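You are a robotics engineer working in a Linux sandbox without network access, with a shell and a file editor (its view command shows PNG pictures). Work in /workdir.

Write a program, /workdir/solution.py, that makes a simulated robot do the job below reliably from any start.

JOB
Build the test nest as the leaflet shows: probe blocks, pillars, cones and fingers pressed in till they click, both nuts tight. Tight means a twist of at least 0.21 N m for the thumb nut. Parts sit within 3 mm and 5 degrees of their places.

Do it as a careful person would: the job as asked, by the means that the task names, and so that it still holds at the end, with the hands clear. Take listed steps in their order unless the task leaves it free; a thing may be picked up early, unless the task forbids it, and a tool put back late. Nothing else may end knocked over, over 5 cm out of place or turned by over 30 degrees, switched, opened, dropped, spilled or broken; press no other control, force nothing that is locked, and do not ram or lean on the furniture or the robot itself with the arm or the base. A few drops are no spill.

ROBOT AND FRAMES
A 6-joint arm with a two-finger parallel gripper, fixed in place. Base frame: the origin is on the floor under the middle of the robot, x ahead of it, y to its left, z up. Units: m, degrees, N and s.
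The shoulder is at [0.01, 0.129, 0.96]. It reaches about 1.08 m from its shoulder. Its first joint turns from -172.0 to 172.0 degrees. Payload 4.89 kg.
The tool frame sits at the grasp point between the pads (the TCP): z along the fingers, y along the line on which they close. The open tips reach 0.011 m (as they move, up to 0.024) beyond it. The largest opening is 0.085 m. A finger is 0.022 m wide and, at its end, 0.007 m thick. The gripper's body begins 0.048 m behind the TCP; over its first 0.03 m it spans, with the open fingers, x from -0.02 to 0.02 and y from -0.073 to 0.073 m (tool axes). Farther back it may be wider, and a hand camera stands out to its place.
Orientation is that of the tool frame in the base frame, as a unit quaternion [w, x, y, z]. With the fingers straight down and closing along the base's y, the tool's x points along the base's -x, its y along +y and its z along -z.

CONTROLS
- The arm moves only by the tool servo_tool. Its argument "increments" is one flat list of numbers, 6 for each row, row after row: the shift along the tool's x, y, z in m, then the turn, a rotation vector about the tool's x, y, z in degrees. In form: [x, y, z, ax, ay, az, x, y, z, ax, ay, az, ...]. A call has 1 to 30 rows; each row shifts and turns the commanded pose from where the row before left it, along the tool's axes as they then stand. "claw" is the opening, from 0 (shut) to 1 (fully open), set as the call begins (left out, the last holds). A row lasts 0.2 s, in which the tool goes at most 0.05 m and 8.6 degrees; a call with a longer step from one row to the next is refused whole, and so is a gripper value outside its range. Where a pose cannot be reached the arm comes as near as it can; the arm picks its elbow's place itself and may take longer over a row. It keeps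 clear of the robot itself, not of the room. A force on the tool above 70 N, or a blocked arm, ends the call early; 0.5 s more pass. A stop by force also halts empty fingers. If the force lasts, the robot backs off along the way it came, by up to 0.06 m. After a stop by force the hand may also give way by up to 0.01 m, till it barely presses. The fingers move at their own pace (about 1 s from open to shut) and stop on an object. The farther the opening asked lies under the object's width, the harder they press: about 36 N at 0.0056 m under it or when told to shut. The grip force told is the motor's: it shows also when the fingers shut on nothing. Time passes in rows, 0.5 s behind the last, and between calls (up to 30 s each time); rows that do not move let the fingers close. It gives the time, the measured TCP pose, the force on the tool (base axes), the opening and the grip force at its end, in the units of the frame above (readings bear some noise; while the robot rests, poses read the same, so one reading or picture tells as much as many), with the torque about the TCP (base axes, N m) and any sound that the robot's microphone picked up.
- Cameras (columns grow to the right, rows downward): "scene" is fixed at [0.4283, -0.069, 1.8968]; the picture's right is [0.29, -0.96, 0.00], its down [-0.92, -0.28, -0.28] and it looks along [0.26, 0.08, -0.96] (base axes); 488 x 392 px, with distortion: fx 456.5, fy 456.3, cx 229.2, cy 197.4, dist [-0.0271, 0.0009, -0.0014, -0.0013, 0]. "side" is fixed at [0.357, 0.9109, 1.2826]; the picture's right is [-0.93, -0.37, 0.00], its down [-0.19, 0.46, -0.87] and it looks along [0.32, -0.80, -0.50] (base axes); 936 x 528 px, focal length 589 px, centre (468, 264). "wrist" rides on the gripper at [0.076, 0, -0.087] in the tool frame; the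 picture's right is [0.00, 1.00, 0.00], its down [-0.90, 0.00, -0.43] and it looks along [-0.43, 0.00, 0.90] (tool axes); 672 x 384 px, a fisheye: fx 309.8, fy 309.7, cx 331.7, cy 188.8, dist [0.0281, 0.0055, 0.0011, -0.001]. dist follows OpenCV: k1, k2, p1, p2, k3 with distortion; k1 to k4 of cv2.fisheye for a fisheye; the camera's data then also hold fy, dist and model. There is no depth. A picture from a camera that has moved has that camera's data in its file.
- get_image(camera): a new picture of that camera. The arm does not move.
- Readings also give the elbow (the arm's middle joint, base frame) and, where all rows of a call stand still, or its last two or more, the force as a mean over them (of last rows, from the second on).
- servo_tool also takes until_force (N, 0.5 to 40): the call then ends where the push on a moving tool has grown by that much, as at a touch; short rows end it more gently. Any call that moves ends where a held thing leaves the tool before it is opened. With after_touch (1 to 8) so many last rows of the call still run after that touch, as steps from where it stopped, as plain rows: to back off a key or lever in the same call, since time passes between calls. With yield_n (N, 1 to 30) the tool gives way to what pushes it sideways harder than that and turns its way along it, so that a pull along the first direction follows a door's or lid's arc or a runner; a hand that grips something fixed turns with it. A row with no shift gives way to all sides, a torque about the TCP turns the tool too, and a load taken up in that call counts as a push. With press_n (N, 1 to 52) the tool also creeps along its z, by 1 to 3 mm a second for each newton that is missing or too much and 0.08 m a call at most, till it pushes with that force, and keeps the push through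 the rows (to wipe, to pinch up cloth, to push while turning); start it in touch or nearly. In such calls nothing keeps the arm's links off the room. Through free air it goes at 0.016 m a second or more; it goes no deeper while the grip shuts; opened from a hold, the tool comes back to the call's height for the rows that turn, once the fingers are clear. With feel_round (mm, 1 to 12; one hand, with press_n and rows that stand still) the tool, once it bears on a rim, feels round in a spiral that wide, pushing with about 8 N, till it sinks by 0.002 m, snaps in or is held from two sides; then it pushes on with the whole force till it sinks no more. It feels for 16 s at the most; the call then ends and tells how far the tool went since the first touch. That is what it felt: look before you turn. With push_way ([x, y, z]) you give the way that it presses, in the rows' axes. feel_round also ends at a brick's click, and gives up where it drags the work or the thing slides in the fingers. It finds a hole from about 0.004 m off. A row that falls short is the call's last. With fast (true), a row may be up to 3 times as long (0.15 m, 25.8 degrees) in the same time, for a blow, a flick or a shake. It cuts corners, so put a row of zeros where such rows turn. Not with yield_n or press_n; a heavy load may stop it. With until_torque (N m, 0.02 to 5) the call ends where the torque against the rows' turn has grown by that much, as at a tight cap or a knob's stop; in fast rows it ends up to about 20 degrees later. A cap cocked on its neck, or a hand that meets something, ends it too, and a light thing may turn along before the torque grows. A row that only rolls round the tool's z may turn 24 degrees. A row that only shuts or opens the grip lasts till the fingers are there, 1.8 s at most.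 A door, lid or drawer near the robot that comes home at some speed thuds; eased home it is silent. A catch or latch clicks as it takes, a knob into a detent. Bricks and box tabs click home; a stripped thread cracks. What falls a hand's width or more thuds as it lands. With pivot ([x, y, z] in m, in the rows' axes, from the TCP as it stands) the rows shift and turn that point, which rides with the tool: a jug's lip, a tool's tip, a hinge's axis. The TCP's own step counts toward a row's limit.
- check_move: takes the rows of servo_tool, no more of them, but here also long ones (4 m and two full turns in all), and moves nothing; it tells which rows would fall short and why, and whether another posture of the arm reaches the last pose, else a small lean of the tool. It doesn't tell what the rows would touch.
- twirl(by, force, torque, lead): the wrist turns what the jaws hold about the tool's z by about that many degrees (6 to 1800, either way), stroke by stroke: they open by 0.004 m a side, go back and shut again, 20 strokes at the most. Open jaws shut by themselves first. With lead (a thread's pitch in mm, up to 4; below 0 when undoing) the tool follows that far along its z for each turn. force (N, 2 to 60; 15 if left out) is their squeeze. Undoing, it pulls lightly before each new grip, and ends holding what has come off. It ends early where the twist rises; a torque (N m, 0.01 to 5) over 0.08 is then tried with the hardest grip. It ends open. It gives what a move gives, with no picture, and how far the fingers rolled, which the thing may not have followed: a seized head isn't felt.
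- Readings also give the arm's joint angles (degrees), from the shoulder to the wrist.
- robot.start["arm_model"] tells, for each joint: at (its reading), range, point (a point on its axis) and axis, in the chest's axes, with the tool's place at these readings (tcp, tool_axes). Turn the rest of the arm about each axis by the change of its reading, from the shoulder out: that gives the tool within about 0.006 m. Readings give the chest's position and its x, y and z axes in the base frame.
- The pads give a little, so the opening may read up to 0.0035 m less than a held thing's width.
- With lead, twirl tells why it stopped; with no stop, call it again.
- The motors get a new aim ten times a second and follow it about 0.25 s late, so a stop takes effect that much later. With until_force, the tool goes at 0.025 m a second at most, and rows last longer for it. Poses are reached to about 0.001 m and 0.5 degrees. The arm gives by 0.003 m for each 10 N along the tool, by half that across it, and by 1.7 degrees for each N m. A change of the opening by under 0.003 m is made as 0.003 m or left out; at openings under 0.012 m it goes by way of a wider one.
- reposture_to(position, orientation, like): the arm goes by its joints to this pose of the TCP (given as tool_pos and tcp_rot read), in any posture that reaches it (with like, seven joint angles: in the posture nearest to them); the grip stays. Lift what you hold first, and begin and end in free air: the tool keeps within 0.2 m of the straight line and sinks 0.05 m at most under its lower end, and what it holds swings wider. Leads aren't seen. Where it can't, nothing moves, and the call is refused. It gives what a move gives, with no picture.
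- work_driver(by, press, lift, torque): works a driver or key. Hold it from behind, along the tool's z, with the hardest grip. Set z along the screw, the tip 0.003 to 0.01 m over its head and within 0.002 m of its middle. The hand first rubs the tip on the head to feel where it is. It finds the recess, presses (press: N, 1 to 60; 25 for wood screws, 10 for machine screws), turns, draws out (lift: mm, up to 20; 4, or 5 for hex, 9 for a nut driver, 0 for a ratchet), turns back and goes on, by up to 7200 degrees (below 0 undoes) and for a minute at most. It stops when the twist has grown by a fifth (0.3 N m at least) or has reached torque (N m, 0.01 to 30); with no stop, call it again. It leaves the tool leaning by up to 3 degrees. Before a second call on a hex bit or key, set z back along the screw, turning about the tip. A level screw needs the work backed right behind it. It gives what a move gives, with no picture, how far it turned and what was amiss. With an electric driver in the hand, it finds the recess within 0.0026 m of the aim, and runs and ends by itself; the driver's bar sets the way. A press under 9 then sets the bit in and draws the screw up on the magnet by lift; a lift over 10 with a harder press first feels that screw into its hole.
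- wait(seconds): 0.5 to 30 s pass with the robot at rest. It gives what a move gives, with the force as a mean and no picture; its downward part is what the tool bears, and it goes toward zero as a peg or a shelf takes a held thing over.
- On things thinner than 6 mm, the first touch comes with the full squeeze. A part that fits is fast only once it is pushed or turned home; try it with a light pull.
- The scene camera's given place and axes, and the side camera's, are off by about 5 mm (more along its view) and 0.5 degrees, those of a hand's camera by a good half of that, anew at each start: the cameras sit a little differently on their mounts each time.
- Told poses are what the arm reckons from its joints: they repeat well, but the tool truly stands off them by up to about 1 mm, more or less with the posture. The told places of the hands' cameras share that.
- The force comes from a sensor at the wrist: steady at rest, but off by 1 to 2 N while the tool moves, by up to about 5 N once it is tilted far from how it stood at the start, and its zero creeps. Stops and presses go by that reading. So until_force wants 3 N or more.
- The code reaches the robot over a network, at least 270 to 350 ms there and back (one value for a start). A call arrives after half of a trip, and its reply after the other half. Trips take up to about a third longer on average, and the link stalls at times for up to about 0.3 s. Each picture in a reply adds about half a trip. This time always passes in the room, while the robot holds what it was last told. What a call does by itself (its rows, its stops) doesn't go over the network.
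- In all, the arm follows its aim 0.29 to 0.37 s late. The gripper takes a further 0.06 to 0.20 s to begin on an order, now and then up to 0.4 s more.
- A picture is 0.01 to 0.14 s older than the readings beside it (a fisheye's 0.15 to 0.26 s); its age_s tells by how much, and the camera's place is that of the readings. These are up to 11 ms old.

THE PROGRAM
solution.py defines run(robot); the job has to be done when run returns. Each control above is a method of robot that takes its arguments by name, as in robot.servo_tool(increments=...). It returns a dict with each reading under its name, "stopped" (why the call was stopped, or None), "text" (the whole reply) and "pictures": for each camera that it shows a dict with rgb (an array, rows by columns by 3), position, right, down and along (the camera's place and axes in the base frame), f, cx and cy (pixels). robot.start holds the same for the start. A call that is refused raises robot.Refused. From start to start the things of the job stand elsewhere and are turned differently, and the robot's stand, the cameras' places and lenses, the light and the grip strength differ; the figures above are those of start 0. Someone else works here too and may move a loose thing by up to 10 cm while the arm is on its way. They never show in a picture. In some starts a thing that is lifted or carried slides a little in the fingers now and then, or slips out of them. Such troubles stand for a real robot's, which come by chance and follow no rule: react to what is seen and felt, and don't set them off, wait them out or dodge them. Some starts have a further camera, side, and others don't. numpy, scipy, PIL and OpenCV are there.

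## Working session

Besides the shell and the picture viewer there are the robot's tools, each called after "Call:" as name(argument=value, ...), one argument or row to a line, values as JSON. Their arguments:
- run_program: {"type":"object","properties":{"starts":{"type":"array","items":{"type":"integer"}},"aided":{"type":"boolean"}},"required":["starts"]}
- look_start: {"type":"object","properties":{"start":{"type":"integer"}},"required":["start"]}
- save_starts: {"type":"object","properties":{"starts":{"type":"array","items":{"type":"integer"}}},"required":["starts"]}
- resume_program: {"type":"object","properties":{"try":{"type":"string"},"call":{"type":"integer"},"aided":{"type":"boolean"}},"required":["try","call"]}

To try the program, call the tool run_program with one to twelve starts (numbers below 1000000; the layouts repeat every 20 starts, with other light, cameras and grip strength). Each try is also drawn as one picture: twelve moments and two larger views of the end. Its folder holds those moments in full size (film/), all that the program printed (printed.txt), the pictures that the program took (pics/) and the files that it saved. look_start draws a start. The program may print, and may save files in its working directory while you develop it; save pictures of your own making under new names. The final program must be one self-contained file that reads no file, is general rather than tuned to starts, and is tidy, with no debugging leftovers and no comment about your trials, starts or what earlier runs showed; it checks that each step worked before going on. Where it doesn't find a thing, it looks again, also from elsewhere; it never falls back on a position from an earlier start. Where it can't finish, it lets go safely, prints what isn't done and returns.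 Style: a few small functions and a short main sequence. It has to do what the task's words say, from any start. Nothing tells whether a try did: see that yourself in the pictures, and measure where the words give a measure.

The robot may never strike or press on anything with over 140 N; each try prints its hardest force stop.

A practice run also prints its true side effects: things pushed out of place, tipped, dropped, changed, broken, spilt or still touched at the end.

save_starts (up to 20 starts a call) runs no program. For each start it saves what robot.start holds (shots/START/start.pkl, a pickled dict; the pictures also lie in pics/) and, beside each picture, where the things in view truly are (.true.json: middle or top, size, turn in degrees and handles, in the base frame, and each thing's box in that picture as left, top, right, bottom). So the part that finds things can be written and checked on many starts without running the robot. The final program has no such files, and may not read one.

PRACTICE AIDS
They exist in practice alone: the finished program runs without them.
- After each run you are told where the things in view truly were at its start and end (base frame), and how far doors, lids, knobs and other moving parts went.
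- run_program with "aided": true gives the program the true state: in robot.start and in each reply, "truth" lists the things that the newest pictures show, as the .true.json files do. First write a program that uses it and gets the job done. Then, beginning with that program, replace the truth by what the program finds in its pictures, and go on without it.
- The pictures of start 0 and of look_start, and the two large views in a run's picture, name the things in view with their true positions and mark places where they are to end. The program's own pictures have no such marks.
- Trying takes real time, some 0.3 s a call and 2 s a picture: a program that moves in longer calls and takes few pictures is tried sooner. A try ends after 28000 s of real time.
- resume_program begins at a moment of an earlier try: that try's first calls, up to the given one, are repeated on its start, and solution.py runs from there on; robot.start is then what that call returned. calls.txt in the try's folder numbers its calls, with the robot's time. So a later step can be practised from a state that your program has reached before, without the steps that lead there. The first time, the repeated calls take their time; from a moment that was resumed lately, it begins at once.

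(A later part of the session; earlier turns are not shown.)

Call:
run_program(
  starts=[41,46,48,54,55,56,57,39],
)

```text
start 41: the program ran to its end; ended at 516 s after 181 calls; force stops 0; side effects: nest carrier is still touched; picture: runs/019_start41/film.png
truly, at the start (base frame, m): nest base middle [0.645, 0.11, 0.8], turned 92.0 degrees; carrier plate middle [0.542, -0.202, 0.771], turned -73.0 degrees; reference board middle [0.715, -0.105, 0.764], turned -90.0 degrees; spacer sleeve middle [0.819, -0.232, 0.76], turned -13.0 degrees; spacer sleeve middle [0.769, 0.048, 0.76], turned -58.0 degrees; press bar middle [0.495, 0.125, 0.762], turned -94.0 degrees; red probe block middle [0.532, 0.602, 0.75], turned 168.0 degrees; blue probe block middle [0.447, 0.332, 0.749], turned 15.0 degrees; yellow probe block middle [0.727, 0.577, 0.752], turned -120.0 degrees; support pillar middle [0.809, 0.428, 0.747], turned 37.0 degrees; support pillar middle [0.529, 0.286, 0.747], turned -11.0 degrees; support pillar middle [0.455, 0.294, 0.747], turned 80.0 degrees; support pillar middle [0.459, 0.392, 0.747], turned 43.0 degrees; guide cone middle [0.454, 0.488, 0.746], turned -154.0 degrees; guide cone middle [0.474, 0.568, 0.746], turned -38.0 degrees; guide cone middle [0.791, 0.571, 0.746], turned -89.0 degrees
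truly, at the end (base frame, m): nest base middle [0.643, 0.11, 0.8], turned 93.0 degrees; carrier plate middle [0.642, 0.11, 0.793], turned 93.0 degrees; reference board middle [0.715, -0.105, 0.764], turned -90.0 degrees; spacer sleeve middle [0.819, -0.232, 0.76], turned -13.0 degrees; spacer sleeve middle [0.769, 0.048, 0.76], turned -58.0 degrees; press bar middle [0.495, 0.125, 0.762], turned -94.0 degrees; red probe block middle [0.532, 0.602, 0.75], turned 168.0 degrees; blue probe block middle [0.447, 0.332, 0.749], turned 15.0 degrees; yellow probe block middle [0.727, 0.577, 0.752], turned -120.0 degrees; support pillar middle [0.809, 0.428, 0.747], turned 37.0 degrees; support pillar middle [0.529, 0.286, 0.747], turned -11.0 degrees; support pillar middle [0.455, 0.294, 0.747], turned 80.0 degrees; support pillar middle [0.459, 0.392, 0.747], turned 43.0 degrees; guide cone middle [0.454, 0.488, 0.746], turned -154.0 degrees; guide cone middle [0.474, 0.568, 0.746], turned -38.0 degrees; guide cone middle [0.791, 0.571, 0.746], turned -89.0 degrees
step -1 end

start 46: the program ran to its end; ended at 293 s after 118 calls; force stops 0; side effects: nest carrier is still touched; picture: runs/019_start46/film.png
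truly, at the start (base frame, m): nest base middle [0.681, 0.105, 0.8], turned -86.0 degrees; carrier plate middle [0.537, -0.222, 0.771], turned -94.0 degrees; reference board middle [0.709, -0.184, 0.766], turned 95.0 degrees; spacer sleeve middle [0.607, -0.047, 0.76], turned -130.0 degrees; spacer sleeve middle [0.732, -0.071, 0.76], turned 151.0 degrees; press bar middle [0.484, 0.088, 0.762], turned -85.0 degrees; red probe block middle [0.82, 0.305, 0.75], turned -39.0 degrees; blue probe block middle [0.542, 0.518, 0.749], turned 78.0 degrees; yellow probe block middle [0.676, 0.553, 0.752], turned -55.0 degrees; support pillar middle [0.45, 0.446, 0.747], turned -138.0 degrees; support pillar middle [0.766, 0.34, 0.747], turned -99.0 degrees; support pillar middle [0.486, 0.51, 0.747], turned 143.0 degrees; support pillar middle [0.544, 0.048, 0.747], turned 19.0 degrees; guide cone middle [0.82, 0.403, 0.746], turned 131.0 degrees; guide cone middle [0.609, 0.518, 0.746], turned 113.0 degrees; guide cone middle [0.45, 0.405, 0.746], turned 167.0 degrees
truly, at the end (base frame, m): nest base middle [0.681, 0.105, 0.8], turned -87.0 degrees; carrier plate middle [0.682, 0.106, 0.827], turned -87.0 degrees; reference board middle [0.709, -0.184, 0.766], turned 95.0 degrees; spacer sleeve middle [0.607, -0.047, 0.76], turned -130.0 degrees; spacer sleeve middle [0.732, -0.071, 0.76], turned 151.0 degrees; press bar middle [0.484, 0.088, 0.762], turned -85.0 degrees; red probe block middle [0.82, 0.305, 0.75], turned -39.0 degrees; blue probe block middle [0.542, 0.518, 0.749], turned 78.0 degrees; yellow probe block middle [0.676, 0.553, 0.752], turned -55.0 degrees; support pillar middle [0.45, 0.446, 0.747], turned -138.0 degrees; support pillar middle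 [0.766, 0.34, 0.747], turned -99.0 degrees; support pillar middle [0.486, 0.51, 0.747], turned 143.0 degrees; support pillar middle [0.544, 0.048, 0.747], turned 19.0 degrees; guide cone middle [0.82, 0.403, 0.746], turned 131.0 degrees; guide cone middle [0.609, 0.518, 0.746], turned 113.0 degrees; guide cone middle [0.45, 0.405, 0.746], turned 167.0 degrees
step -1 end

start 48: the program ran to its end; ended at 256 s after 98 calls; force stops 0; side effects: nest carrier is still touched; picture: runs/019_start48/film.png
truly, at the start (base frame, m): nest base middle [0.589, 0.123, 0.8], turned -93.0 degrees; carrier plate middle [0.5, -0.13, 0.771], turned -90.0 degrees; reference board middle [0.661, -0.122, 0.764], turned -84.0 degrees; spacer sleeve middle [0.542, -0.353, 0.76], turned 3.0 degrees; spacer sleeve middle [0.65, -0.238, 0.76], turned -71.0 degrees; press bar middle [0.442, 0.17, 0.762], turned -75.0 degrees; red probe block middle [0.4, 0.455, 0.75], turned -48.0 degrees; blue probe block middle [0.584, 0.574, 0.749], turned -142.0 degrees; yellow probe block middle [0.787, 0.37, 0.752], turned 47.0 degrees; support pillar middle [0.397, 0.346, 0.747], turned -121.0 degrees; support pillar middle [0.438, 0.581, 0.747], turned 166.0 degrees; support pillar middle [0.762, 0.398, 0.747], turned -38.0 degrees; support pillar middle [0.703, 0.279, 0.747], turned -63.0 degrees; guide cone middle [0.508, 0.555, 0.746], turned 6.0 degrees; guide cone middle [0.448, 0.537, 0.746], turned 19.0 degrees; guide cone middle [0.732, 0.121, 0.746], turned 41.0 degrees
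truly, at the end (base frame, m): nest base middle [0.586, 0.122, 0.8], turned -93.0 degrees; carrier plate middle [0.588, 0.123, 0.793], turned -93.0 degrees; reference board middle [0.661, -0.122, 0.764], turned -84.0 degrees; spacer sleeve middle [0.542, -0.353, 0.76], turned 3.0 degrees; spacer sleeve middle [0.65, -0.238, 0.76], turned -71.0 degrees; press bar middle [0.442, 0.17, 0.762], turned -75.0 degrees; red probe block middle [0.4, 0.455, 0.75], turned -48.0 degrees; blue probe block middle [0.584, 0.574, 0.749], turned -142.0 degrees; yellow probe block middle [0.787, 0.37, 0.752], turned 47.0 degrees; support pillar middle [0.397, 0.346, 0.747], turned -121.0 degrees; support pillar middle [0.438, 0.581, 0.747], turned 166.0 degrees; support pillar middle [0.762, 0.398, 0.747], turned -38.0 degrees; support pillar middle [0.703, 0.279, 0.747], turned -63.0 degrees; guide cone middle [0.508, 0.555, 0.746], turned 6.0 degrees; guide cone middle [0.448, 0.537, 0.746], turned 19.0 degrees; guide cone middle [0.732, 0.121, 0.746], turned 41.0 degrees
step -1 end

start 54: the program ran to its end; ended at 326 s after 124 calls; force stops 0; side effects: nest carrier is still touched; picture: runs/019_start54/film.png
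truly, at the start (base frame, m): nest base middle [0.778, 0.047, 0.8], turned 89.0 degrees; carrier plate middle [0.629, -0.224, 0.771], turned -86.0 degrees; reference board middle [0.792, -0.199, 0.763], turned 178.0 degrees; spacer sleeve middle [0.66, -0.369, 0.76], turned 31.0 degrees; spacer sleeve middle [0.923, -0.274, 0.76], turned 93.0 degrees; press bar middle [0.636, 0.053, 0.762], turned -99.0 degrees; red probe block middle [0.55, 0.218, 0.75], turned 61.0 degrees; blue probe block middle [0.541, 0.134, 0.749], turned -36.0 degrees; yellow probe block middle [0.735, 0.29, 0.767], turned -90.0 degrees; support pillar middle [0.564, 0.47, 0.747], turned 27.0 degrees; support pillar middle [0.648, 0.535, 0.747], turned 135.0 degrees; support pillar middle [0.762, 0.226, 0.747], turned -79.0 degrees; support pillar middle [0.891, 0.179, 0.747], turned -63.0 degrees; guide cone middle [0.548, 0.37, 0.746], turned -64.0 degrees; guide cone middle [0.621, 0.189, 0.746], turned 179.0 degrees; guide cone middle [0.68, 0.201, 0.746], turned 70.0 degrees
truly, at the end (base frame, m): nest base middle [0.778, 0.047, 0.8], turned 89.0 degrees; carrier plate middle [0.777, 0.046, 0.794], turned 89.0 degrees; reference board middle [0.792, -0.199, 0.763], turned 178.0 degrees; spacer sleeve middle [0.66, -0.369, 0.76], turned 31.0 degrees; spacer sleeve middle [0.923, -0.274, 0.76], turned 93.0 degrees; press bar middle [0.636, 0.053, 0.762], turned -99.0 degrees; red probe block middle [0.55, 0.218, 0.75], turned 61.0 degrees; blue probe block middle [0.541, 0.134, 0.749], turned -36.0 degrees; yellow probe block middle [0.735, 0.29, 0.767], turned -90.0 degrees; support pillar middle [0.564, 0.47, 0.747], turned 27.0 degrees; support pillar middle [0.648, 0.535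, 0.747], turned 135.0 degrees; support pillar middle [0.762, 0.226, 0.747], turned -79.0 degrees; support pillar middle [0.891, 0.179, 0.747], turned -63.0 degrees; guide cone middle [0.548, 0.37, 0.746], turned -64.0 degrees; guide cone middle [0.621, 0.189, 0.746], turned 179.0 degrees; guide cone middle [0.68, 0.201, 0.746], turned 70.0 degrees
step -1 end

start 55: the program ran to its end; ended at 309 s after 121 calls; force stops 0; side effects: none; picture: runs/019_start55/film.png
truly, at the start (base frame, m): nest base middle [0.655, 0.08, 0.8], turned -90.0 degrees; carrier plate middle [0.509, -0.332, 0.769], turned 101.0 degrees; reference board middle [0.693, -0.138, 0.764], turned -37.0 degrees; spacer sleeve middle [0.869, -0.16, 0.76], turned 0.0 degrees; spacer sleeve middle [0.819, -0.37, 0.76], turned -42.0 degrees; press bar middle [0.443, 0.113, 0.746], turned -93.0 degrees; red probe block middle [0.429, 0.35, 0.75], turned 162.0 degrees; blue probe block middle [0.787, 0.248, 0.749], turned 13.0 degrees; yellow probe block middle [0.773, 0.417, 0.752], turned -112.0 degrees; support pillar middle [0.504, 0.227, 0.747], turned 49.0 degrees; support pillar middle [0.581, 0.222, 0.747], turned 101.0 degrees; support pillar middle [0.787, 0.38, 0.747], turned 141.0 degrees; support pillar middle [0.552, 0.488, 0.747], turned 23.0 degrees; guide cone middle [0.468, 0.5, 0.746], turned 77.0 degrees; guide cone middle [0.786, 0.19, 0.746], turned 134.0 degrees; guide cone middle [0.442, 0.402, 0.746], turned -167.0 degrees
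truly, at the end (base frame, m): nest base middle [0.655, 0.08, 0.8], turned -90.0 degrees; carrier plate middle [0.511, -0.329, 0.769], turned 104.0 degrees; reference board middle [0.693, -0.138, 0.764], turned -37.0 degrees; spacer sleeve middle [0.869, -0.16, 0.76], turned 0.0 degrees; spacer sleeve middle [0.819, -0.37, 0.76], turned -42.0 degrees; press bar middle [0.443, 0.113, 0.746], turned -93.0 degrees; red probe block middle [0.429, 0.35, 0.75], turned 162.0 degrees; blue probe block middle [0.787, 0.248, 0.749], turned 13.0 degrees; yellow probe block middle [0.773, 0.417, 0.752], turned -112.0 degrees; support pillar middle [0.504, 0.227, 0.747], turned 49.0 degrees; support pillar middle [0.581, 0.222, 0.747], turned 101.0 degrees; support pillar middle [0.787, 0.38, 0.747], turned 141.0 degrees; support pillar middle [0.552, 0.488, 0.747], turned 23.0 degrees; guide cone middle [0.468, 0.5, 0.746], turned 77.0 degrees; guide cone middle [0.786, 0.19, 0.746], turned 134.0 degrees; guide cone middle [0.442, 0.402, 0.746], turned -167.0 degrees
step -1 Setback('the arm was stopped on its way: stopped in row 5: the held thing left the tool; the commanded pose is now the measured one')

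start 56: the program ran to its end; ended at 316 s after 118 calls; force stops 0; side effects: nest carrier is still touched; picture: runs/019_start56/film.png
truly, at the start (base frame, m): nest base middle [0.67, 0.119, 0.8], turned -96.0 degrees; carrier plate middle [0.508, -0.167, 0.771], turned -93.0 degrees; reference board middle [0.708, -0.09, 0.764], turned -85.0 degrees; spacer sleeve middle [0.863, -0.187, 0.76], turned -75.0 degrees; spacer sleeve middle [0.885, -0.137, 0.76], turned -148.0 degrees; press bar middle [0.5, 0.13, 0.762], turned -90.0 degrees; red probe block middle [0.601, 0.582, 0.75], turned -8.0 degrees; blue probe block middle [0.493, 0.566, 0.749], turned -108.0 degrees; yellow probe block middle [0.77, 0.298, 0.752], turned 11.0 degrees; support pillar middle [0.789, 0.492, 0.747], turned -96.0 degrees; support pillar middle [0.555, 0.578, 0.747], turned 43.0 degrees; support pillar middle [0.442, 0.121, 0.747], turned 122.0 degrees; support pillar middle [0.43, 0.366, 0.747], turned -84.0 degrees; guide cone middle [0.552, 0.2, 0.746], turned -161.0 degrees; guide cone middle [0.548, 0.24, 0.746], turned -30.0 degrees; guide cone middle [0.811, 0.497, 0.746], turned 42.0 degrees
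truly, at the end (base frame, m): nest base middle [0.668, 0.12, 0.8], turned -98.0 degrees; carrier plate middle [0.669, 0.12, 0.794], turned -98.0 degrees; reference board middle [0.708, -0.09, 0.764], turned -85.0 degrees; spacer sleeve middle [0.863, -0.187, 0.76], turned -75.0 degrees; spacer sleeve middle [0.885, -0.137, 0.76], turned -148.0 degrees; press bar middle [0.5, 0.13, 0.762], turned -90.0 degrees; red probe block middle [0.601, 0.582, 0.75], turned -8.0 degrees; blue probe block middle [0.493, 0.566, 0.749], turned -108.0 degrees; yellow probe block middle [0.77, 0.298, 0.752], turned 11.0 degrees; support pillar middle [0.789, 0.492, 0.747], turned -96.0 degrees; support pillar middle [0.555, 0.578, 0.747], turned 43.0 degrees; support pillar middle [0.442, 0.121, 0.747], turned 122.0 degrees; support pillar middle [0.43, 0.366, 0.747], turned -84.0 degrees; guide cone middle [0.552, 0.2, 0.746], turned -161.0 degrees; guide cone middle [0.548, 0.24, 0.746], turned -30.0 degrees; guide cone middle [0.811, 0.497, 0.746], turned 42.0 degrees
step -1 end

start 57: the program ran to its end; ended at 213 s after 88 calls; force stops 0; side effects: nest carrier is still touched; picture: runs/019_start57/film.png
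truly, at the start (base frame, m): nest base middle [0.778, 0.006, 0.8], turned -92.0 degrees; carrier plate middle [0.65, -0.26, 0.771], turned -88.0 degrees; reference board middle [0.868, -0.208, 0.764], turned -66.0 degrees; spacer sleeve middle [0.779, -0.366, 0.76], turned -88.0 degrees; spacer sleeve middle [0.991, -0.29, 0.76], turned -48.0 degrees; press bar middle [0.646, 0.006, 0.762], turned -83.0 degrees; red probe block middle [0.925, 0.153, 0.75], turned 170.0 degrees; blue probe block middle [0.677, 0.488, 0.749], turned 110.0 degrees; yellow probe block middle [0.915, 0.019, 0.752], turned -127.0 degrees; support pillar middle [0.745, 0.179, 0.747], turned -118.0 degrees; support pillar middle [0.587, 0.17, 0.747], turned -94.0 degrees; support pillar middle [0.901, 0.229, 0.747], turned -139.0 degrees; support pillar middle [0.655, 0.189, 0.747], turned 176.0 degrees; guide cone middle [0.685, 0.158, 0.746], turned 50.0 degrees; guide cone middle [0.966, 0.341, 0.746], turned -121.0 degrees; guide cone middle [0.584, 0.005, 0.746], turned -43.0 degrees
truly, at the end (base frame, m): nest base middle [0.778, 0.006, 0.8], turned -92.0 degrees; carrier plate middle [0.778, 0.005, 0.851], turned -92.0 degrees; reference board middle [0.868, -0.208, 0.764], turned -66.0 degrees; spacer sleeve middle [0.779, -0.366, 0.76], turned -88.0 degrees; spacer sleeve middle [0.991, -0.29, 0.76], turned -48.0 degrees; press bar middle [0.646, 0.006, 0.762], turned -83.0 degrees; red probe block middle [0.925, 0.153, 0.75], turned 170.0 degrees; blue probe block middle [0.677, 0.488, 0.749], turned 110.0 degrees; yellow probe block middle [0.915, 0.019, 0.752], turned -127.0 degrees; support pillar middle [0.745, 0.179, 0.747], turned -118.0 degrees; support pillar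 middle [0.587, 0.17, 0.747], turned -94.0 degrees; support pillar middle [0.901, 0.229, 0.747], turned -139.0 degrees; support pillar middle [0.655, 0.189, 0.747], turned 176.0 degrees; guide cone middle [0.685, 0.158, 0.746], turned 50.0 degrees; guide cone middle [0.966, 0.341, 0.746], turned -121.0 degrees; guide cone middle [0.584, 0.005, 0.746], turned -43.0 degrees
step -1 end

start 39: the program ran to its end; ended at 400 s after 161 calls; force stops 0; side effects: nest carrier is still touched; picture: runs/019_start39/film.png
truly, at the start (base frame, m): nest base middle [0.639, -0.091, 0.8], turned -87.0 degrees; carrier plate middle [0.439, -0.362, 0.771], turned -110.0 degrees; reference board middle [0.654, -0.296, 0.764], turned -83.0 degrees; spacer sleeve middle [0.794, -0.396, 0.76], turned -67.0 degrees; spacer sleeve middle [0.579, -0.459, 0.76], turned -157.0 degrees; press bar middle [0.407, -0.105, 0.746], turned -90.0 degrees; red probe block middle [0.407, 0.261, 0.753], turned 163.0 degrees; blue probe block middle [0.503, 0.061, 0.749], turned 131.0 degrees; yellow probe block middle [0.583, 0.07, 0.752], turned -21.0 degrees; support pillar middle [0.702, 0.323, 0.747], turned -64.0 degrees; support pillar middle [0.385, 0.212, 0.747], turned -42.0 degrees; support pillar middle [0.402, 0.342, 0.747], turned -89.0 degrees; support pillar middle [0.745, 0.224, 0.747], turned 57.0 degrees; guide cone middle [0.412, 0.391, 0.746], turned -56.0 degrees; guide cone middle [0.664, 0.378, 0.746], turned -141.0 degrees; guide cone middle [0.436, 0.062, 0.746], turned -105.0 degrees
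truly, at the end (base frame, m): nest base middle [0.638, -0.091, 0.8], turned -87.0 degrees; carrier plate middle [0.639, -0.091, 0.853], turned -87.0 degrees; reference board middle [0.654, -0.296, 0.764], turned -83.0 degrees; spacer sleeve middle [0.794, -0.396, 0.76], turned -67.0 degrees; spacer sleeve middle [0.579, -0.459, 0.76], turned -157.0 degrees; press bar middle [0.407, -0.105, 0.746], turned -90.0 degrees; red probe block middle [0.407, 0.261, 0.753], turned 163.0 degrees; blue probe block middle [0.503, 0.061, 0.749], turned 131.0 degrees; yellow probe block middle [0.583, 0.07, 0.752], turned -21.0 degrees; support pillar middle [0.702, 0.323, 0.747], turned -64.0 degrees; support pillar middle [0.385, 0.212, 0.747], turned -42.0 degrees; support pillar middle [0.402, 0.342, 0.747], turned -89.0 degrees; support pillar middle [0.745, 0.224, 0.747], turned 57.0 degrees; guide cone middle [0.412, 0.391, 0.746], turned -56.0 degrees; guide cone middle [0.664, 0.378, 0.746], turned -141.0 degrees; guide cone middle [0.436, 0.062, 0.746], turned -105.0 degrees
step -1 end
```

```bash
cd /workdir; for s in 41 46 48 54 55 56 57 39; do echo == $s; grep -h '^X' runs/019_start$s/out.txt | cut -c1-400; done
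```

```text
== 41
X0 W m(-0.4 0.2 77.8|0.2 0.3 -0.1) f(-0.1 -0.2 56.2|0.1 0.0 -0.1) W(0.0 0.3 38.7|0.2 -0.1 -0.1) f(0.2 -0.0 5.9|-0.2 0.0 -0.1)
X0 W1 m(-0.4 -1.0 77.0|0.2 -0.0 -0.0) f(-0.6 -0.8 71.0|-0.2 0.0 -0.0) W(-0.4 -1.0 55.6|-0.1 -0.0 0.1) f(-0.4 -1.0 55.4|-0.4 0.0 0.1) W(-0.4 -0.6 45.8|-0.2 0.0 0.1) f(-0.9 -0.4 31.1|-0.1 0.1 -0.0) W(-0.2 -0.6 16.7|-0.1 0.1 -0.0) f(-0.6 -0.4 6.8|-0.0 0.0 -0.0)
X0 P1 m(0.4 -0.7 77.4|0.2 0.1 0.1) f(-0.4 -0.7 72.2|0.2 0.1 0.1) P(0.1 0.4 -7.7|-0.4 0.1 0.1)
X1 P m(0.5 0.6 76.6|0.1 -0.1 0.1) f(0.2 0.7 55.9|-0.1 -0.1 0.1) P(0.1 0.2 -23.5|-0.1 0.2 -0.2)
X1 P1 m(-1.3 1.4 76.3|-0.0 0.2 0.5) f(-0.8 0.8 72.2|-0.1 -0.2 0.0) P(-0.5 -0.1 -7.9|-0.2 -0.1 -0.1)
X1 W1 m(-0.5 2.2 76.9|0.3 0.0 0.1) f(0.0 1.7 71.7|0.3 -0.1 0.1) W(-0.5 1.5 55.9|-0.2 0.0 0.1) f(-0.5 1.4 55.9|-0.2 0.0 0.1) W(0.6 1.5 51.0|0.2 0.0 0.1) f(-0.1 1.3 48.6|0.1 0.1 0.1) W(0.7 1.2 36.2|0.1 0.1 0.1) f(0.1 1.1 32.9|0.0 0.0 0.1) W(0.5 1.0 20.5|0.1 0.1 0.1) f(0.2 0.9 18.8|0.1 0.1 0.1) W(0.4 0.8 6.9|0.1 0.1 0.1)
X2 W m(0.4 0.5 77.5|-0.1 0.2 0.1) f(0.4 0.4 72.2|-0.1 0.2 0.1) W(0.1 0.6 52.4|-0.1 0.2 0.1) f(-0.2 0.6 6.7|0.2 0.2 0.1)
X2 W1 m(-1.1 1.2 77.2|0.1 0.4 -0.4) f(-0.9 1.0 55.3|-0.0 -0.1 -0.3) W(-0.7 1.0 48.0|-0.0 -0.1 -0.2) f(-1.1 1.1 28.9|0.1 -0.0 -0.3) W(-0.8 1.1 12.6|-0.0 -0.1 -0.0) f(-1.0 1.0 11.3|0.1 -0.0 -0.2) W(-0.8 1.0 -4.2|-0.0 -0.1 -0.0)
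X2 P1 m(-0.1 1.8 76.6|0.2 -0.1 -0.1) f(-0.5 1.4 23.8|-0.3 -0.1 0.1) P(-0.5 0.4 -22.2|-0.8 -0.4 -1.1) L(-0.5 0.7 -20.8|-0.1 -0.2 -1.1)
X  up stop (-1.5 1.4 -4.0|0.1 -0.2 -1.9)
X  up stop (-1.5 1.4 -3.5|0.1 -0.3 -1.9)
X  up stop (-1.4 1.6 -2.5|0.2 -0.2 -1.9)
== 46
X0 W m(-1.1 -0.3 77.1|-0.2 0.1 0.1) f(-0.7 -0.7 5.1|0.2 -0.0 0.1)
X0 W1 m(0.7 0.4 77.3|-0.1 -0.0 -0.3) f(-0.0 0.5 72.2|-0.5 -0.3 -0.3) W(0.4 -0.0 63.4|-0.1 -0.0 0.1) f(0.0 -0.6 61.6|-0.3 -0.1 -0.1) W(0.3 -0.3 48.7|-0.3 -0.1 0.1) f(-0.0 -0.7 47.6|-0.1 -0.0 -0.0) W(0.3 -0.3 30.7|-0.3 -0.1 0.1) f(0.4 -0.5 6.7|0.2 -0.0 0.1)
X0 P1 m(-0.2 0.7 77.6|-0.1 0.2 0.1) f(-0.3 0.3 72.8|-0.0 0.1 0.2) P(-0.1 -1.9 28.7|-4.4 2.3 -0.3) L(0.8 -0.5 31.3|0.0 0.2 -0.7) f(1.0 -0.5 29.6|-0.0 -0.3 -0.9) P(1.2 -2.4 -11.9|-7.9 -1.1 -0.3) L(0.7 0.4 -4.5|-0.0 -0.1 -0.4)
X1 P m(0.6 -0.2 76.7|-0.2 -0.2 -0.3) f(-0.0 -0.1 70.7|-0.1 -0.2 -0.2) P(0.5 -1.7 13.0|-5.4 -0.2 0.9) L(0.7 0.4 18.5|0.2 0.6 2.2) f(1.1 0.3 7.1|-0.0 0.2 2.7)
X  up stop (1.5 0.4 29.4|0.6 0.5 2.4)
X  up stop (1.1 -0.0 29.7|0.5 0.7 2.5)
X  up stop (1.1 -0.0 29.7|0.5 0.7 2.5)
== 48
X0 W m(0.3 -0.5 77.3|-0.1 0.0 -0.3) f(0.4 -0.4 71.2|-0.3 0.0 -0.3) W(0.3 -0.1 53.0|0.1 -0.1 0.1) f(0.2 -0.2 6.2|0.1 -0.1 0.1)
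X0 W1 m(1.4 -1.0 77.3|-0.1 -0.3 -0.3) f(1.2 -1.0 72.8|-0.2 -0.4 -0.3) W(0.8 -0.4 57.5|-0.0 -0.2 -0.1) f(0.4 -0.5 55.9|-0.0 -0.2 -0.3) W(0.8 -0.3 49.1|-0.1 -0.4 -0.1) f(1.0 -0.3 48.0|-0.1 -0.3 0.1) W(0.6 -0.4 29.8|-0.1 -0.2 0.1) f(0.7 0.0 27.7|0.0 -0.1 -0.1) W(1.0 0.2 13.7|-0.1 -0.2 0.1) f(0.7 -0.1 9.7|0.2 -0.1 -0.1) W(0.6 0.1 -4.0|0.1 -0.2 -0.1)
X  up stop (0.5 -0.1 4.2|-0.0 -0.2 -0.1)
X0 P1 m(-1.0 1.4 76.9|-0.1 0.3 -0.2) f(-1.0 1.6 72.9|-0.1 0.3 -0.2) P(-0.4 -0.2 53.7|-1.7 1.4 0.4) L(0.3 0.5 55.8|0.0 -0.1 0.4) f(-0.1 0.7 41.2|-0.0 0.0 0.3) P(-0.2 -1.5 -24.5|-0.5 0.3 2.4)
X  up stop (-0.7 -1.8 -6.1|0.1 0.7 3.3)
X  up stop (-0.7 -2.1 -5.0|0.0 1.0 3.4)
X  up stop (-0.5 -2.1 -4.0|0.3 1.1 3.6)
== 54
X0 W m(-0.2 0.0 77.3|0.4 -0.1 0.1) f(-0.3 0.7 72.2|0.2 -0.0 0.1) W(0.4 0.8 50.3|-0.3 -0.0 -0.1) f(0.1 0.7 44.8|-0.1 0.1 -0.1) W(0.3 0.6 24.2|-0.3 -0.0 0.0) f(0.3 0.4 21.4|0.0 -0.0 0.1) W(0.5 0.5 3.3|-0.3 -0.0 0.1)
X0 W1 m(0.0 -0.3 77.2|0.0 -0.0 0.1) f(-0.2 -0.5 71.9|-0.4 -0.1 0.0) W(-0.4 0.5 57.7|-0.4 0.1 0.0) f(-0.6 0.6 56.5|-0.2 0.1 -0.0) W(-0.3 0.6 51.6|-0.5 0.1 0.0) f(-0.3 0.7 49.3|-0.2 0.1 0.0) W(-0.4 0.7 35.7|-0.5 0.1 -0.0) f(-0.4 0.5 31.7|-0.2 0.1 0.0) W(-0.5 0.5 18.5|-0.4 -0.1 0.0) f(-0.3 0.5 15.9|-0.1 -0.2 -0.0) W(-0.6 0.3 -0.3|-0.1 -0.1 -0.0)
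X  up stop (-0.7 0.4 13.7|0.2 -0.0 -0.0)
X0 P1 m(1.8 1.0 77.3|-0.2 -0.2 -0.1) f(1.1 0.4 70.3|-0.2 -0.2 -0.1) P(0.0 -1.7 1.6|-5.4 0.3 -0.1) L(-0.2 0.2 5.6|0.1 0.3 -0.4)
X1 P m(0.5 0.1 77.3|0.2 -0.0 -0.3) f(0.4 0.5 55.5|0.0 0.1 -0.1) P(-0.9 0.5 -15.4|-0.5 -0.0 0.2)
X  up stop (-0.5 0.7 -4.8|-0.1 0.2 0.4)
X  up stop (-0.3 0.7 -2.8|-0.2 0.0 0.4)
X  up stop (-0.2 1.1 -1.6|0.1 0.0 0.4)
== 55
X0 W m(-0.2 1.2 77.9|-0.1 0.1 0.5) f(-0.0 0.7 71.0|-0.1 0.1 0.5) W(0.4 1.0 52.6|-0.1 -0.3 0.2) f(0.2 0.4 9.8|-0.2 0.3 0.3) W(-0.5 0.3 -3.8|-0.2 0.3 0.3)
X0 W1 m(-2.5 1.4 76.8|-0.4 0.6 -0.4) f(-2.3 2.2 72.8|-0.2 0.3 -0.2) W(-1.9 1.1 64.5|0.0 0.4 0.1) f(-1.2 1.2 63.0|-0.0 0.3 0.1) W(-1.5 0.9 50.5|-0.0 0.3 0.1) f(-1.3 0.9 46.6|0.0 0.4 0.2) W(-1.3 0.6 36.5|-0.1 0.4 -0.0) f(-1.2 0.8 33.1|0.0 0.2 0.1) W(-1.2 0.4 22.3|-0.0 0.3 0.1) f(-1.1 0.5 16.4|-0.0 0.3 0.1) W(-0.8 0.0 4.8|-0.1 -0.1 0.1)
X0 P1 m(0.9 1.8 76.9|0.2 0.1 -0.3) f(0.5 1.9 72.7|0.1 -0.3 -0.3) P(0.2 1.2 60.2|-4.0 -4.1 -1.3) L(-0.8 2.8 66.7|-0.2 -1.0 -1.2) f(-1.0 2.6 63.3|-0.2 -0.7 -1.2) P(-1.1 0.4 16.1|1.9 5.1 -0.1) L(-0.0 -0.6 13.5|0.1 0.6 -0.1) f(0.2 -0.5 13.2|-0.1 0.2 -0.1) P(-0.3 -0.8 6.5|-2.8 -0.6 -0.3) L(0.1 0.1 9.7|0.3 -0.6 0.1) f(-0.9 -0.3 5.8|0.1 0.9 -0.2)
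== 56
X0 W m(0.0 0.1 77.5|-0.3 0.0 -0.3) f(-0.2 -0.0 73.1|-0.3 0.0 -0.3) W(-0.5 -0.4 57.5|-0.2 -0.1 -0.1) f(-0.5 -0.7 55.9|-0.3 0.0 -0.2) W(0.0 -0.7 46.4|-0.3 0.0 -0.1) f(-0.0 -0.8 39.9|-0.3 0.0 -0.2) W(-0.0 -0.5 19.7|-0.2 -0.1 -0.2) f(-0.0 -0.5 6.1|0.1 0.1 -0.2)
X0 W1 m(0.6 -1.9 77.3|0.1 -0.4 0.5) f(0.2 -1.6 55.2|-0.0 -0.1 0.2) W(0.7 -1.6 36.0|-0.2 -0.1 0.1) f(0.2 -1.3 6.0|0.1 0.4 0.1)
X0 P1 m(0.9 1.1 76.7|-0.0 0.0 0.1) f(0.5 1.1 72.9|0.1 -0.0 0.1) P(-1.0 -3.1 32.5|-7.0 4.3 0.3) L(0.8 -0.1 37.5|0.5 -0.1 0.1) f(0.7 -0.8 32.1|0.5 -0.1 0.4) P(0.5 0.0 -3.5|0.5 0.0 0.2)
X1 P m(0.5 -1.1 76.9|-0.3 -0.1 0.0) f(0.0 -0.2 54.6|-0.0 -0.2 0.1) P(1.6 -1.4 -24.7|-1.2 0.1 3.4) L(1.8 -1.3 -23.6|-0.3 -0.3 3.9)
X  up stop (2.3 -1.3 -4.2|0.8 0.6 5.0)
X  up stop (2.2 -1.2 -2.9|0.8 0.9 4.8)
X  up stop (2.4 -1.6 -2.4|0.8 1.1 5.0)
== 57
X0 W m(0.1 -0.5 76.9|-0.3 -0.2 0.1) f(0.4 -0.2 5.1|0.1 0.4 0.0)
X0 W1 m(-1.2 -0.3 77.2|-0.2 0.2 0.1) f(-0.6 -0.8 72.1|-0.2 0.4 0.1) W(-0.9 -0.4 55.8|-0.4 0.0 -0.2) f(-0.9 -0.4 55.8|-0.3 0.0 -0.1) W(-1.0 -0.7 55.7|-0.4 0.0 -0.2) f(-1.0 -0.7 55.7|-0.4 0.0 -0.2) W(-0.8 -0.6 51.8|0.1 0.2 -0.2) f(-0.7 -0.9 49.8|-0.0 0.4 -0.1) W(-1.0 -0.5 35.5|-0.2 -0.0 -0.2) f(-0.9 -0.6 34.0|-0.0 0.1 -0.1) W(-1.0 -0.3 19.5|-0.2 0.1 -0.2) f(-1.0 -0.5 16.5|0.1 0.4 -0.2) W(-1.3 -0.2 7
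X  up stop (-1.3 -0.4 31.8|-0.0 0.4 -0.1)
X  up stop (-1.3 -0.5 40.6|0.2 0.2 -0.2)
X  up stop (-1.4 -0.3 50.3|0.4 0.2 -0.2)
== 39
X0 W m(0.5 -0.5 77.2|-0.2 -0.0 0.1) f(-0.1 -0.4 5.5|0.2 0.1 -0.1)
X0 W1 m(-1.0 0.2 77.7|0.1 -0.0 0.0) f(-1.1 0.1 72.7|0.1 -0.0 0.0) W(-1.1 0.4 56.0|0.1 -0.0 -0.0) f(-1.0 0.5 55.8|-0.0 -0.1 -0.0) W(-1.0 -0.2 47.2|0.1 0.1 -0.1) f(-0.8 0.0 46.6|0.1 -0.0 -0.0) W(-0.9 -0.2 30.2|0.1 -0.0 -0.1) f(-0.9 -0.1 24.6|0.1 -0.0 -0.0) W(-1.0 -0.3 8.9|0.1 0.1 -0.1) f(-1.1 -0.2 7.4|0.1 0.0 0.0)
X0 P1 m(1.1 -0.8 76.6|0.2 -0.0 -0.2) f(0.9 -0.6 56.0|0.1 -0.0 -0.1) P(-0.7 1.3 1.3|4.0 2.3 0.0) L(0.4 -0.7 -3.2|0.1 0.0 0.1)
X1 P m(0.7 0.3 77.5|0.0 -0.2 -0.2) f(0.3 0.2 72.7|0.0 -0.2 -0.2) P(-0.0 -0.3 -7.6|-0.3 0.1 0.2)
X1 P1 m(1.0 0.2 77.1|0.2 -0.1 -0.1) f(0.2 0.2 72.7|0.2 -0.1 -0.1) P(-0.1 -0.9 15.3|-1.8 -1.3 -0.2) L(-0.5 -0.2 17.0|0.2 0.0 -0.2) f(0.2 -0.2 15.8|0.0 0.0 -0.2) P(0.0 -0.8 -23.9|-0.1 0.0 -0.6)
X  up stop (1.1 -1.0 35.6|-0.3 0.2 -0.5)
X  up stop (1.1 -0.9 45.6|-0.3 0.2 -0.5)
X  up stop (1.5 -0.9 53.9|-0.2 -0.2 -0.6)
```

```bash
cd /workdir; cat pr.py | head -30; python pr.py 01[57] | cut -c1-360 | head -60
```

```text
"""pr.py RUNPREFIX [all]: presses without a snap"""
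import sys,re,glob,numpy as np
from collections import Counter
C=Counter()
for f in sorted(glob.glob(f'/workdir/runs/{sys.argv[1]}*/out.txt')):
    txt=open(f).read()
    for p in txt.split('\n  move ')[1:]:
        head=p.split('\n')[0]
        if 'press_in' not in head or '  aim' not in p: continue
        body=p.split('\n  inspect')[0].split('\nSTEP')[0].split('\nTrying')[0]
        slant=int(re.search(r'slant(\d+)',head).group(1)); s=f.split('/')[-2][-2:]+' '+head.split(' press_in')[0]+' '+re.search(r'w\d+ worth\S+',head).group(0)+' sl%d :'%slant; first=None
        for l in body.split('\n'):
            if l.startswith('  aim'):
                T=np.array(re.search(r'T \[(.*?)\]',l).group(1).split(),float); s+=' aim'+re.search(r'p\d+',l).group(0)+re.sub(' +',' ',l.split('held')[1].split('T [')[0]); continue
            if l.startswith('  truth') and ' aim' in s: s+=re.sub(r'.*(\[.*?\]) tilt (\d+).*',r'tr\1t\2',l); continue
            m=re.search(r'c\d+ t\d+ n\d+ (.*?) p\[(.*?)\] F\[(.*?)\] M\[(.*?)\] o([\d.]+)',l)
            if not m or ' aim' not in s or not m.group(1): continue
            if 'claw' in m.group(1): s+=' OPEN'; break
            P=np.array(m.group(2).split(),float)-T
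            s+=(' P' if 'feel' in m.group(1) else ' p' if 'press' in m.group(1) else ' f')+'(%.0f,%.0f,%.1f)'%tuple(P)+'*'*('snap' in l)+'T'*('changed by' in l)
            if first is None and 'feel' in m.group(1): first='snap' in l
        C[head.split(' press_in')[0],slant>25,first]+=1
        if not first or len(sys.argv)>2 and head.startswith(sys.argv[2]) and slant>25: print(re.sub(' +',' ',s))
for k in sorted(C,key=str): print(k,C[k])
23 yellow block w24 worth1.00 sl0 : aimp46 [ 0.2 0. -0.5 0. 0. -0. ] sc0.62>0.65 tr[0.6 1.5 0.6]t0 P(-1,-0,4.5) aimp47 [ 0.1 0. -0.4 0. 0. -0. ] sc0.63>0.66 tr[0.6 0.8 0.8]t0 P(0,0,0.6)* OPEN
38 cone w12 worth0.54 sl0 : aimp205 [ 0.1 -0.1 0.3 -0. -0. 0. ] sc0.26>0.25 tr[107.1 130.6 -10.2]t5 P(-1,-2,4.0) aimp206 [ 0.5 -0.7 0.4 -0.1 -0.1 0. ] sc0.33>0.43 tr[106.7 131.3 -21.8]t0 P(1,-0,3.3) aimp207 [ 0.5 -0.6 0.8 -0.1 -0.1 0. ] sc0.30>0.36 tr[105.5 131.4 -21.6]t0 P(0,0,2.6) aimp208 [ 0.6 -0.5 2.7 0. 0. -0. ] sc0.39>0.82 tr[ -2.7 49.7 -30.1]t0 f(0,-1
38 cone w12 worth0.54 sl0 : aimp211 [ 0. -0. 0.1 -0. -0. 0. ] sc0.21>0.20 tr[105.5 131. -22.2]t0 P(0,0,5.4) aimp212 [ 0.2 -0.3 0.8 -0. -0. 0. ] sc0.22>0.19 tr[107.3 130.3 -21.3]t0 P(-0,-1,5.4) aimp213 [ 0.2 -0.2 0.8 -0. -0. 0. ] sc0.24>0.18 tr[106.5 131.1 -21.3]t0 P(0,-0,5.2) aimp214 [ 0.3 -0.4 0.6 -0.1 -0. 0. ] sc0.73>0.75 tr[ -2. 48.5 -31.2]t0 f(-0,0,-0.3)
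38 cone w12 worth0.54 sl0 : aimp221 [-0. -0. 0. -0. -0. 0.] sc0.01>0.01 tr[105.9 130.8 -21.5]t0 P(1,-1,5.6) aimp222 [-0. 0.2 -0.8 -0. -0. 0. ] sc0.00>0.09 tr[105.3 131.2 -21.5]t0 P(0,-0,5.6) aimp223 [-0. 0.2 -0.7 -0. -0. 0. ] sc0.00>0.02 tr[106.3 131. -21.5]t0 P(0,-1,5.5) aimp224 [ 0. -0.1 -0.1 -0.1 -0. 0. ] sc0.32>0.33 tr[ -4.3 48.3 -30.5]t0 f(0,0,-0.2)T OP
38 cone w12 worth0.54 sl0 : aimp227 [ 0.2 0.1 0.5 0. -0. 0. ] sc0.23>0.19 tr[105. 131.4 -21.5]t0 P(-0,1,5.8) aimp228 [ 0.1 0.1 0.4 0. -0. 0. ] sc0.22>0.19 tr[105.2 130.8 -21.2]t0 P(-1,-1,5.7) aimp229 [ 0.1 0.1 0.3 0. -0. 0. ] sc0.21>0.18 tr[105.7 131.2 -21.2]t0 P(0,1,5.6) aimp230 [ 0. 0. 0. -0. 0. -0.] sc0.56>0.55 tr[ -5.9 48.2 -29.7]t0 f(0,0,-0.5)T OPEN
38 cone w12 worth0.54 sl0 : aimp233 [ 0. -0.1 0.3 -0. 0. 0. ] sc0.06>0.06 tr[105.8 130.5 -20.7]t0 P(1,-1,5.5) aimp234 [ 0. -0.1 0.2 -0. 0. 0. ] sc0.06>0.05 tr[106. 130.8 -21.2]t0 P(0,-0,5.5) aimp235 [ 0. 0.1 -0.2 0. -0. -0. ] sc0.04>0.06 tr[106.4 131.5 -21.1]t0 P(-0,0,5.6) aimp236 [ 0.1 0.1 0.8 0.1 -0. -0. ] sc0.33>0.27 tr[ -6.1 49.2 -29.8]t0 f(-1,0,5.3)T P(
38 cone w12 worth0.54 sl0 : aimp279 [ 0.2 0. 0.5 -0. -0. 0. ] sc0.34>0.34 tr[122.3 132.5 -20.9]t0 P(-1,1,5.7) aimp280 [ 0.3 -0.1 0.7 -0. -0. 0. ] sc0.31>0.32 tr[121.8 131.9 -21.6]t0 P(-1,-0,5.4) aimp281 [ 0.4 -0.1 1. -0. -0. 0. ] sc0.27>0.32 tr[122.2 132.1 -20.8]t0 P(-0,-1,5.5) aimp282 [ 0.8 -0.3 0.2 -0.1 -0.2 0. ] sc0.75>0.79 tr[ -3. 50.1 -29.4]t0 f(0,0,-0.
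38 cone w12 worth0.54 sl0 : aimp285 [ 0.3 0.5 1.5 0. -0. -0. ] sc0.00>0.18 tr[123. 133.7 -20.7]t0 P(0,1,5.4) aimp286 [ 0.3 0.5 1.7 0. -0. -0. ] sc0.13>0.16 tr[122. 132.4 -21.4]t0 P(-0,-1,5.7) aimp287 [ 0.2 0.4 1.4 -0. 0. 0. ] sc0.02>0.16 tr[121.7 132. -20.8]t0 P(-0,-0,5.3) aimp288 [ 0.2 0.3 0.7 -0. 0. 0. ] sc0.53>0.57 tr[ -5.3 49. -30.5]t0 f(0,0,-0.2) OPEN
47 pillar w14 worth0.82 sl70 : aimp56 [-0.1 -1.1 0. 0. -0. -0. ] sc0.38>0.52 tr[-1.2 -0.1 1.2]t0 P(1,3,-4.7) aimp57 [-0.1 -3.8 0.3 0. -0. -0. ] sc0.01>0.71 tr[-0.5 0.7 4.1]t4 P(-2,-2,-2.3) p(-2,-2,-2.7) f(-2,-2,-2.4)T OPEN
48 pillar w14 worth0.84 sl60 : aimp62 [-0. -0.8 -0.4 -0.1 -0. 0. ] sc0.46>0.50 tr[ 0.5 -0.4 -1.3]t2 P(-1,4,0.8) p(-1,5,-4.3) f(-1,4,-3.8) aimp63 [ 0.2 -4.6 -0.5 -0. -0. 0. ] sc0.00>0.51 tr[ 0.1 -0.7 6.6]t2 P(-1,4,-2.2) p(-1,5,-2.7) f(-1,4,-2.4)T OPEN
49 pillar w14 worth0.83 sl60 : aimp50 [ 0.1 -0.3 -0.5 -0.2 -0. -0. ] sc0.70>0.72 tr[-0.3 0.2 1.9]t0 P(-0,0,-2.1) p(-0,0,-2.5) f(-0,0,-2.1)T OPEN
51 blue block w46 worth0.86 sl40 : aimp41 [ 0. -0.7 -1.8 0. 0. -0. ] sc0.24>0.59 tr[-0.4 0.4 -1. ]t0 P(-1,-1,5.5) aimp42 [ 0. -1.2 -2. 0.1 0. -0. ] sc0.22>0.62 tr[-0.7 -0.5 -1.5]t0 P(0,-1,1.9)* OPEN
53 blue block w46 worth0.86 sl50 : aimp71 [-0. 0.4 0.3 0. 0. -0. ] sc0.79>0.81 tr[-0.5 0.8 1.2]t1 P(-2,1,2.8) aimp72 [-0. 0.4 0.2 0. 0. -0. ] sc0.79>0.82 tr[-0.4 0.8 0.6]t0 P(-2,1,3.1) aimp73 [-0. 0.4 -1.7 -0.7 -0. 0. ] sc0.54>0.78 tr[0.4 0.5 1.4]t90 f(-1,0,-0.1) OPEN
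55 pillar w14 worth0.84 sl60 : aimp62 [-0.1 -0.8 -0.7 -0.2 0. 0. ] sc0.46>0.58 tr[ 0.1 0.3 -1.1]t2 P(-1,2,-2.4) p(-1,2,-3.9)* OPEN
58 finger w15 worth0.79 sl0 : aimp139 [ 1. -0. 3.5 -0. -0. -0. ] sc0.10>0.22 P(-1,-1,0.0) p(-0,-1,-2.4) f(-0,-1,-2.4)T OPEN
58 finger w15 worth0.79 sl0 : aimp142 [-0. 0. -0.1 -0. -0. 0. ] sc0.16>0.17 P(0,1,-0.5) p(0,1,-1.3) f(0,1,-1.3)T OPEN
('blue block', False, True) 11
('blue block', True, False) 2
('blue block', True, True) 10
('cone', False, False) 7
('cone', False, True) 65
('finger', False, False) 2
('finger', False, True) 20
('pillar', False, True) 46
('pillar', True, False) 4
('pillar', True, True) 37
('red block', False, True) 23
('yellow block', False, False) 1
('yellow block', False, True) 14
('yellow block', True, True) 8
```

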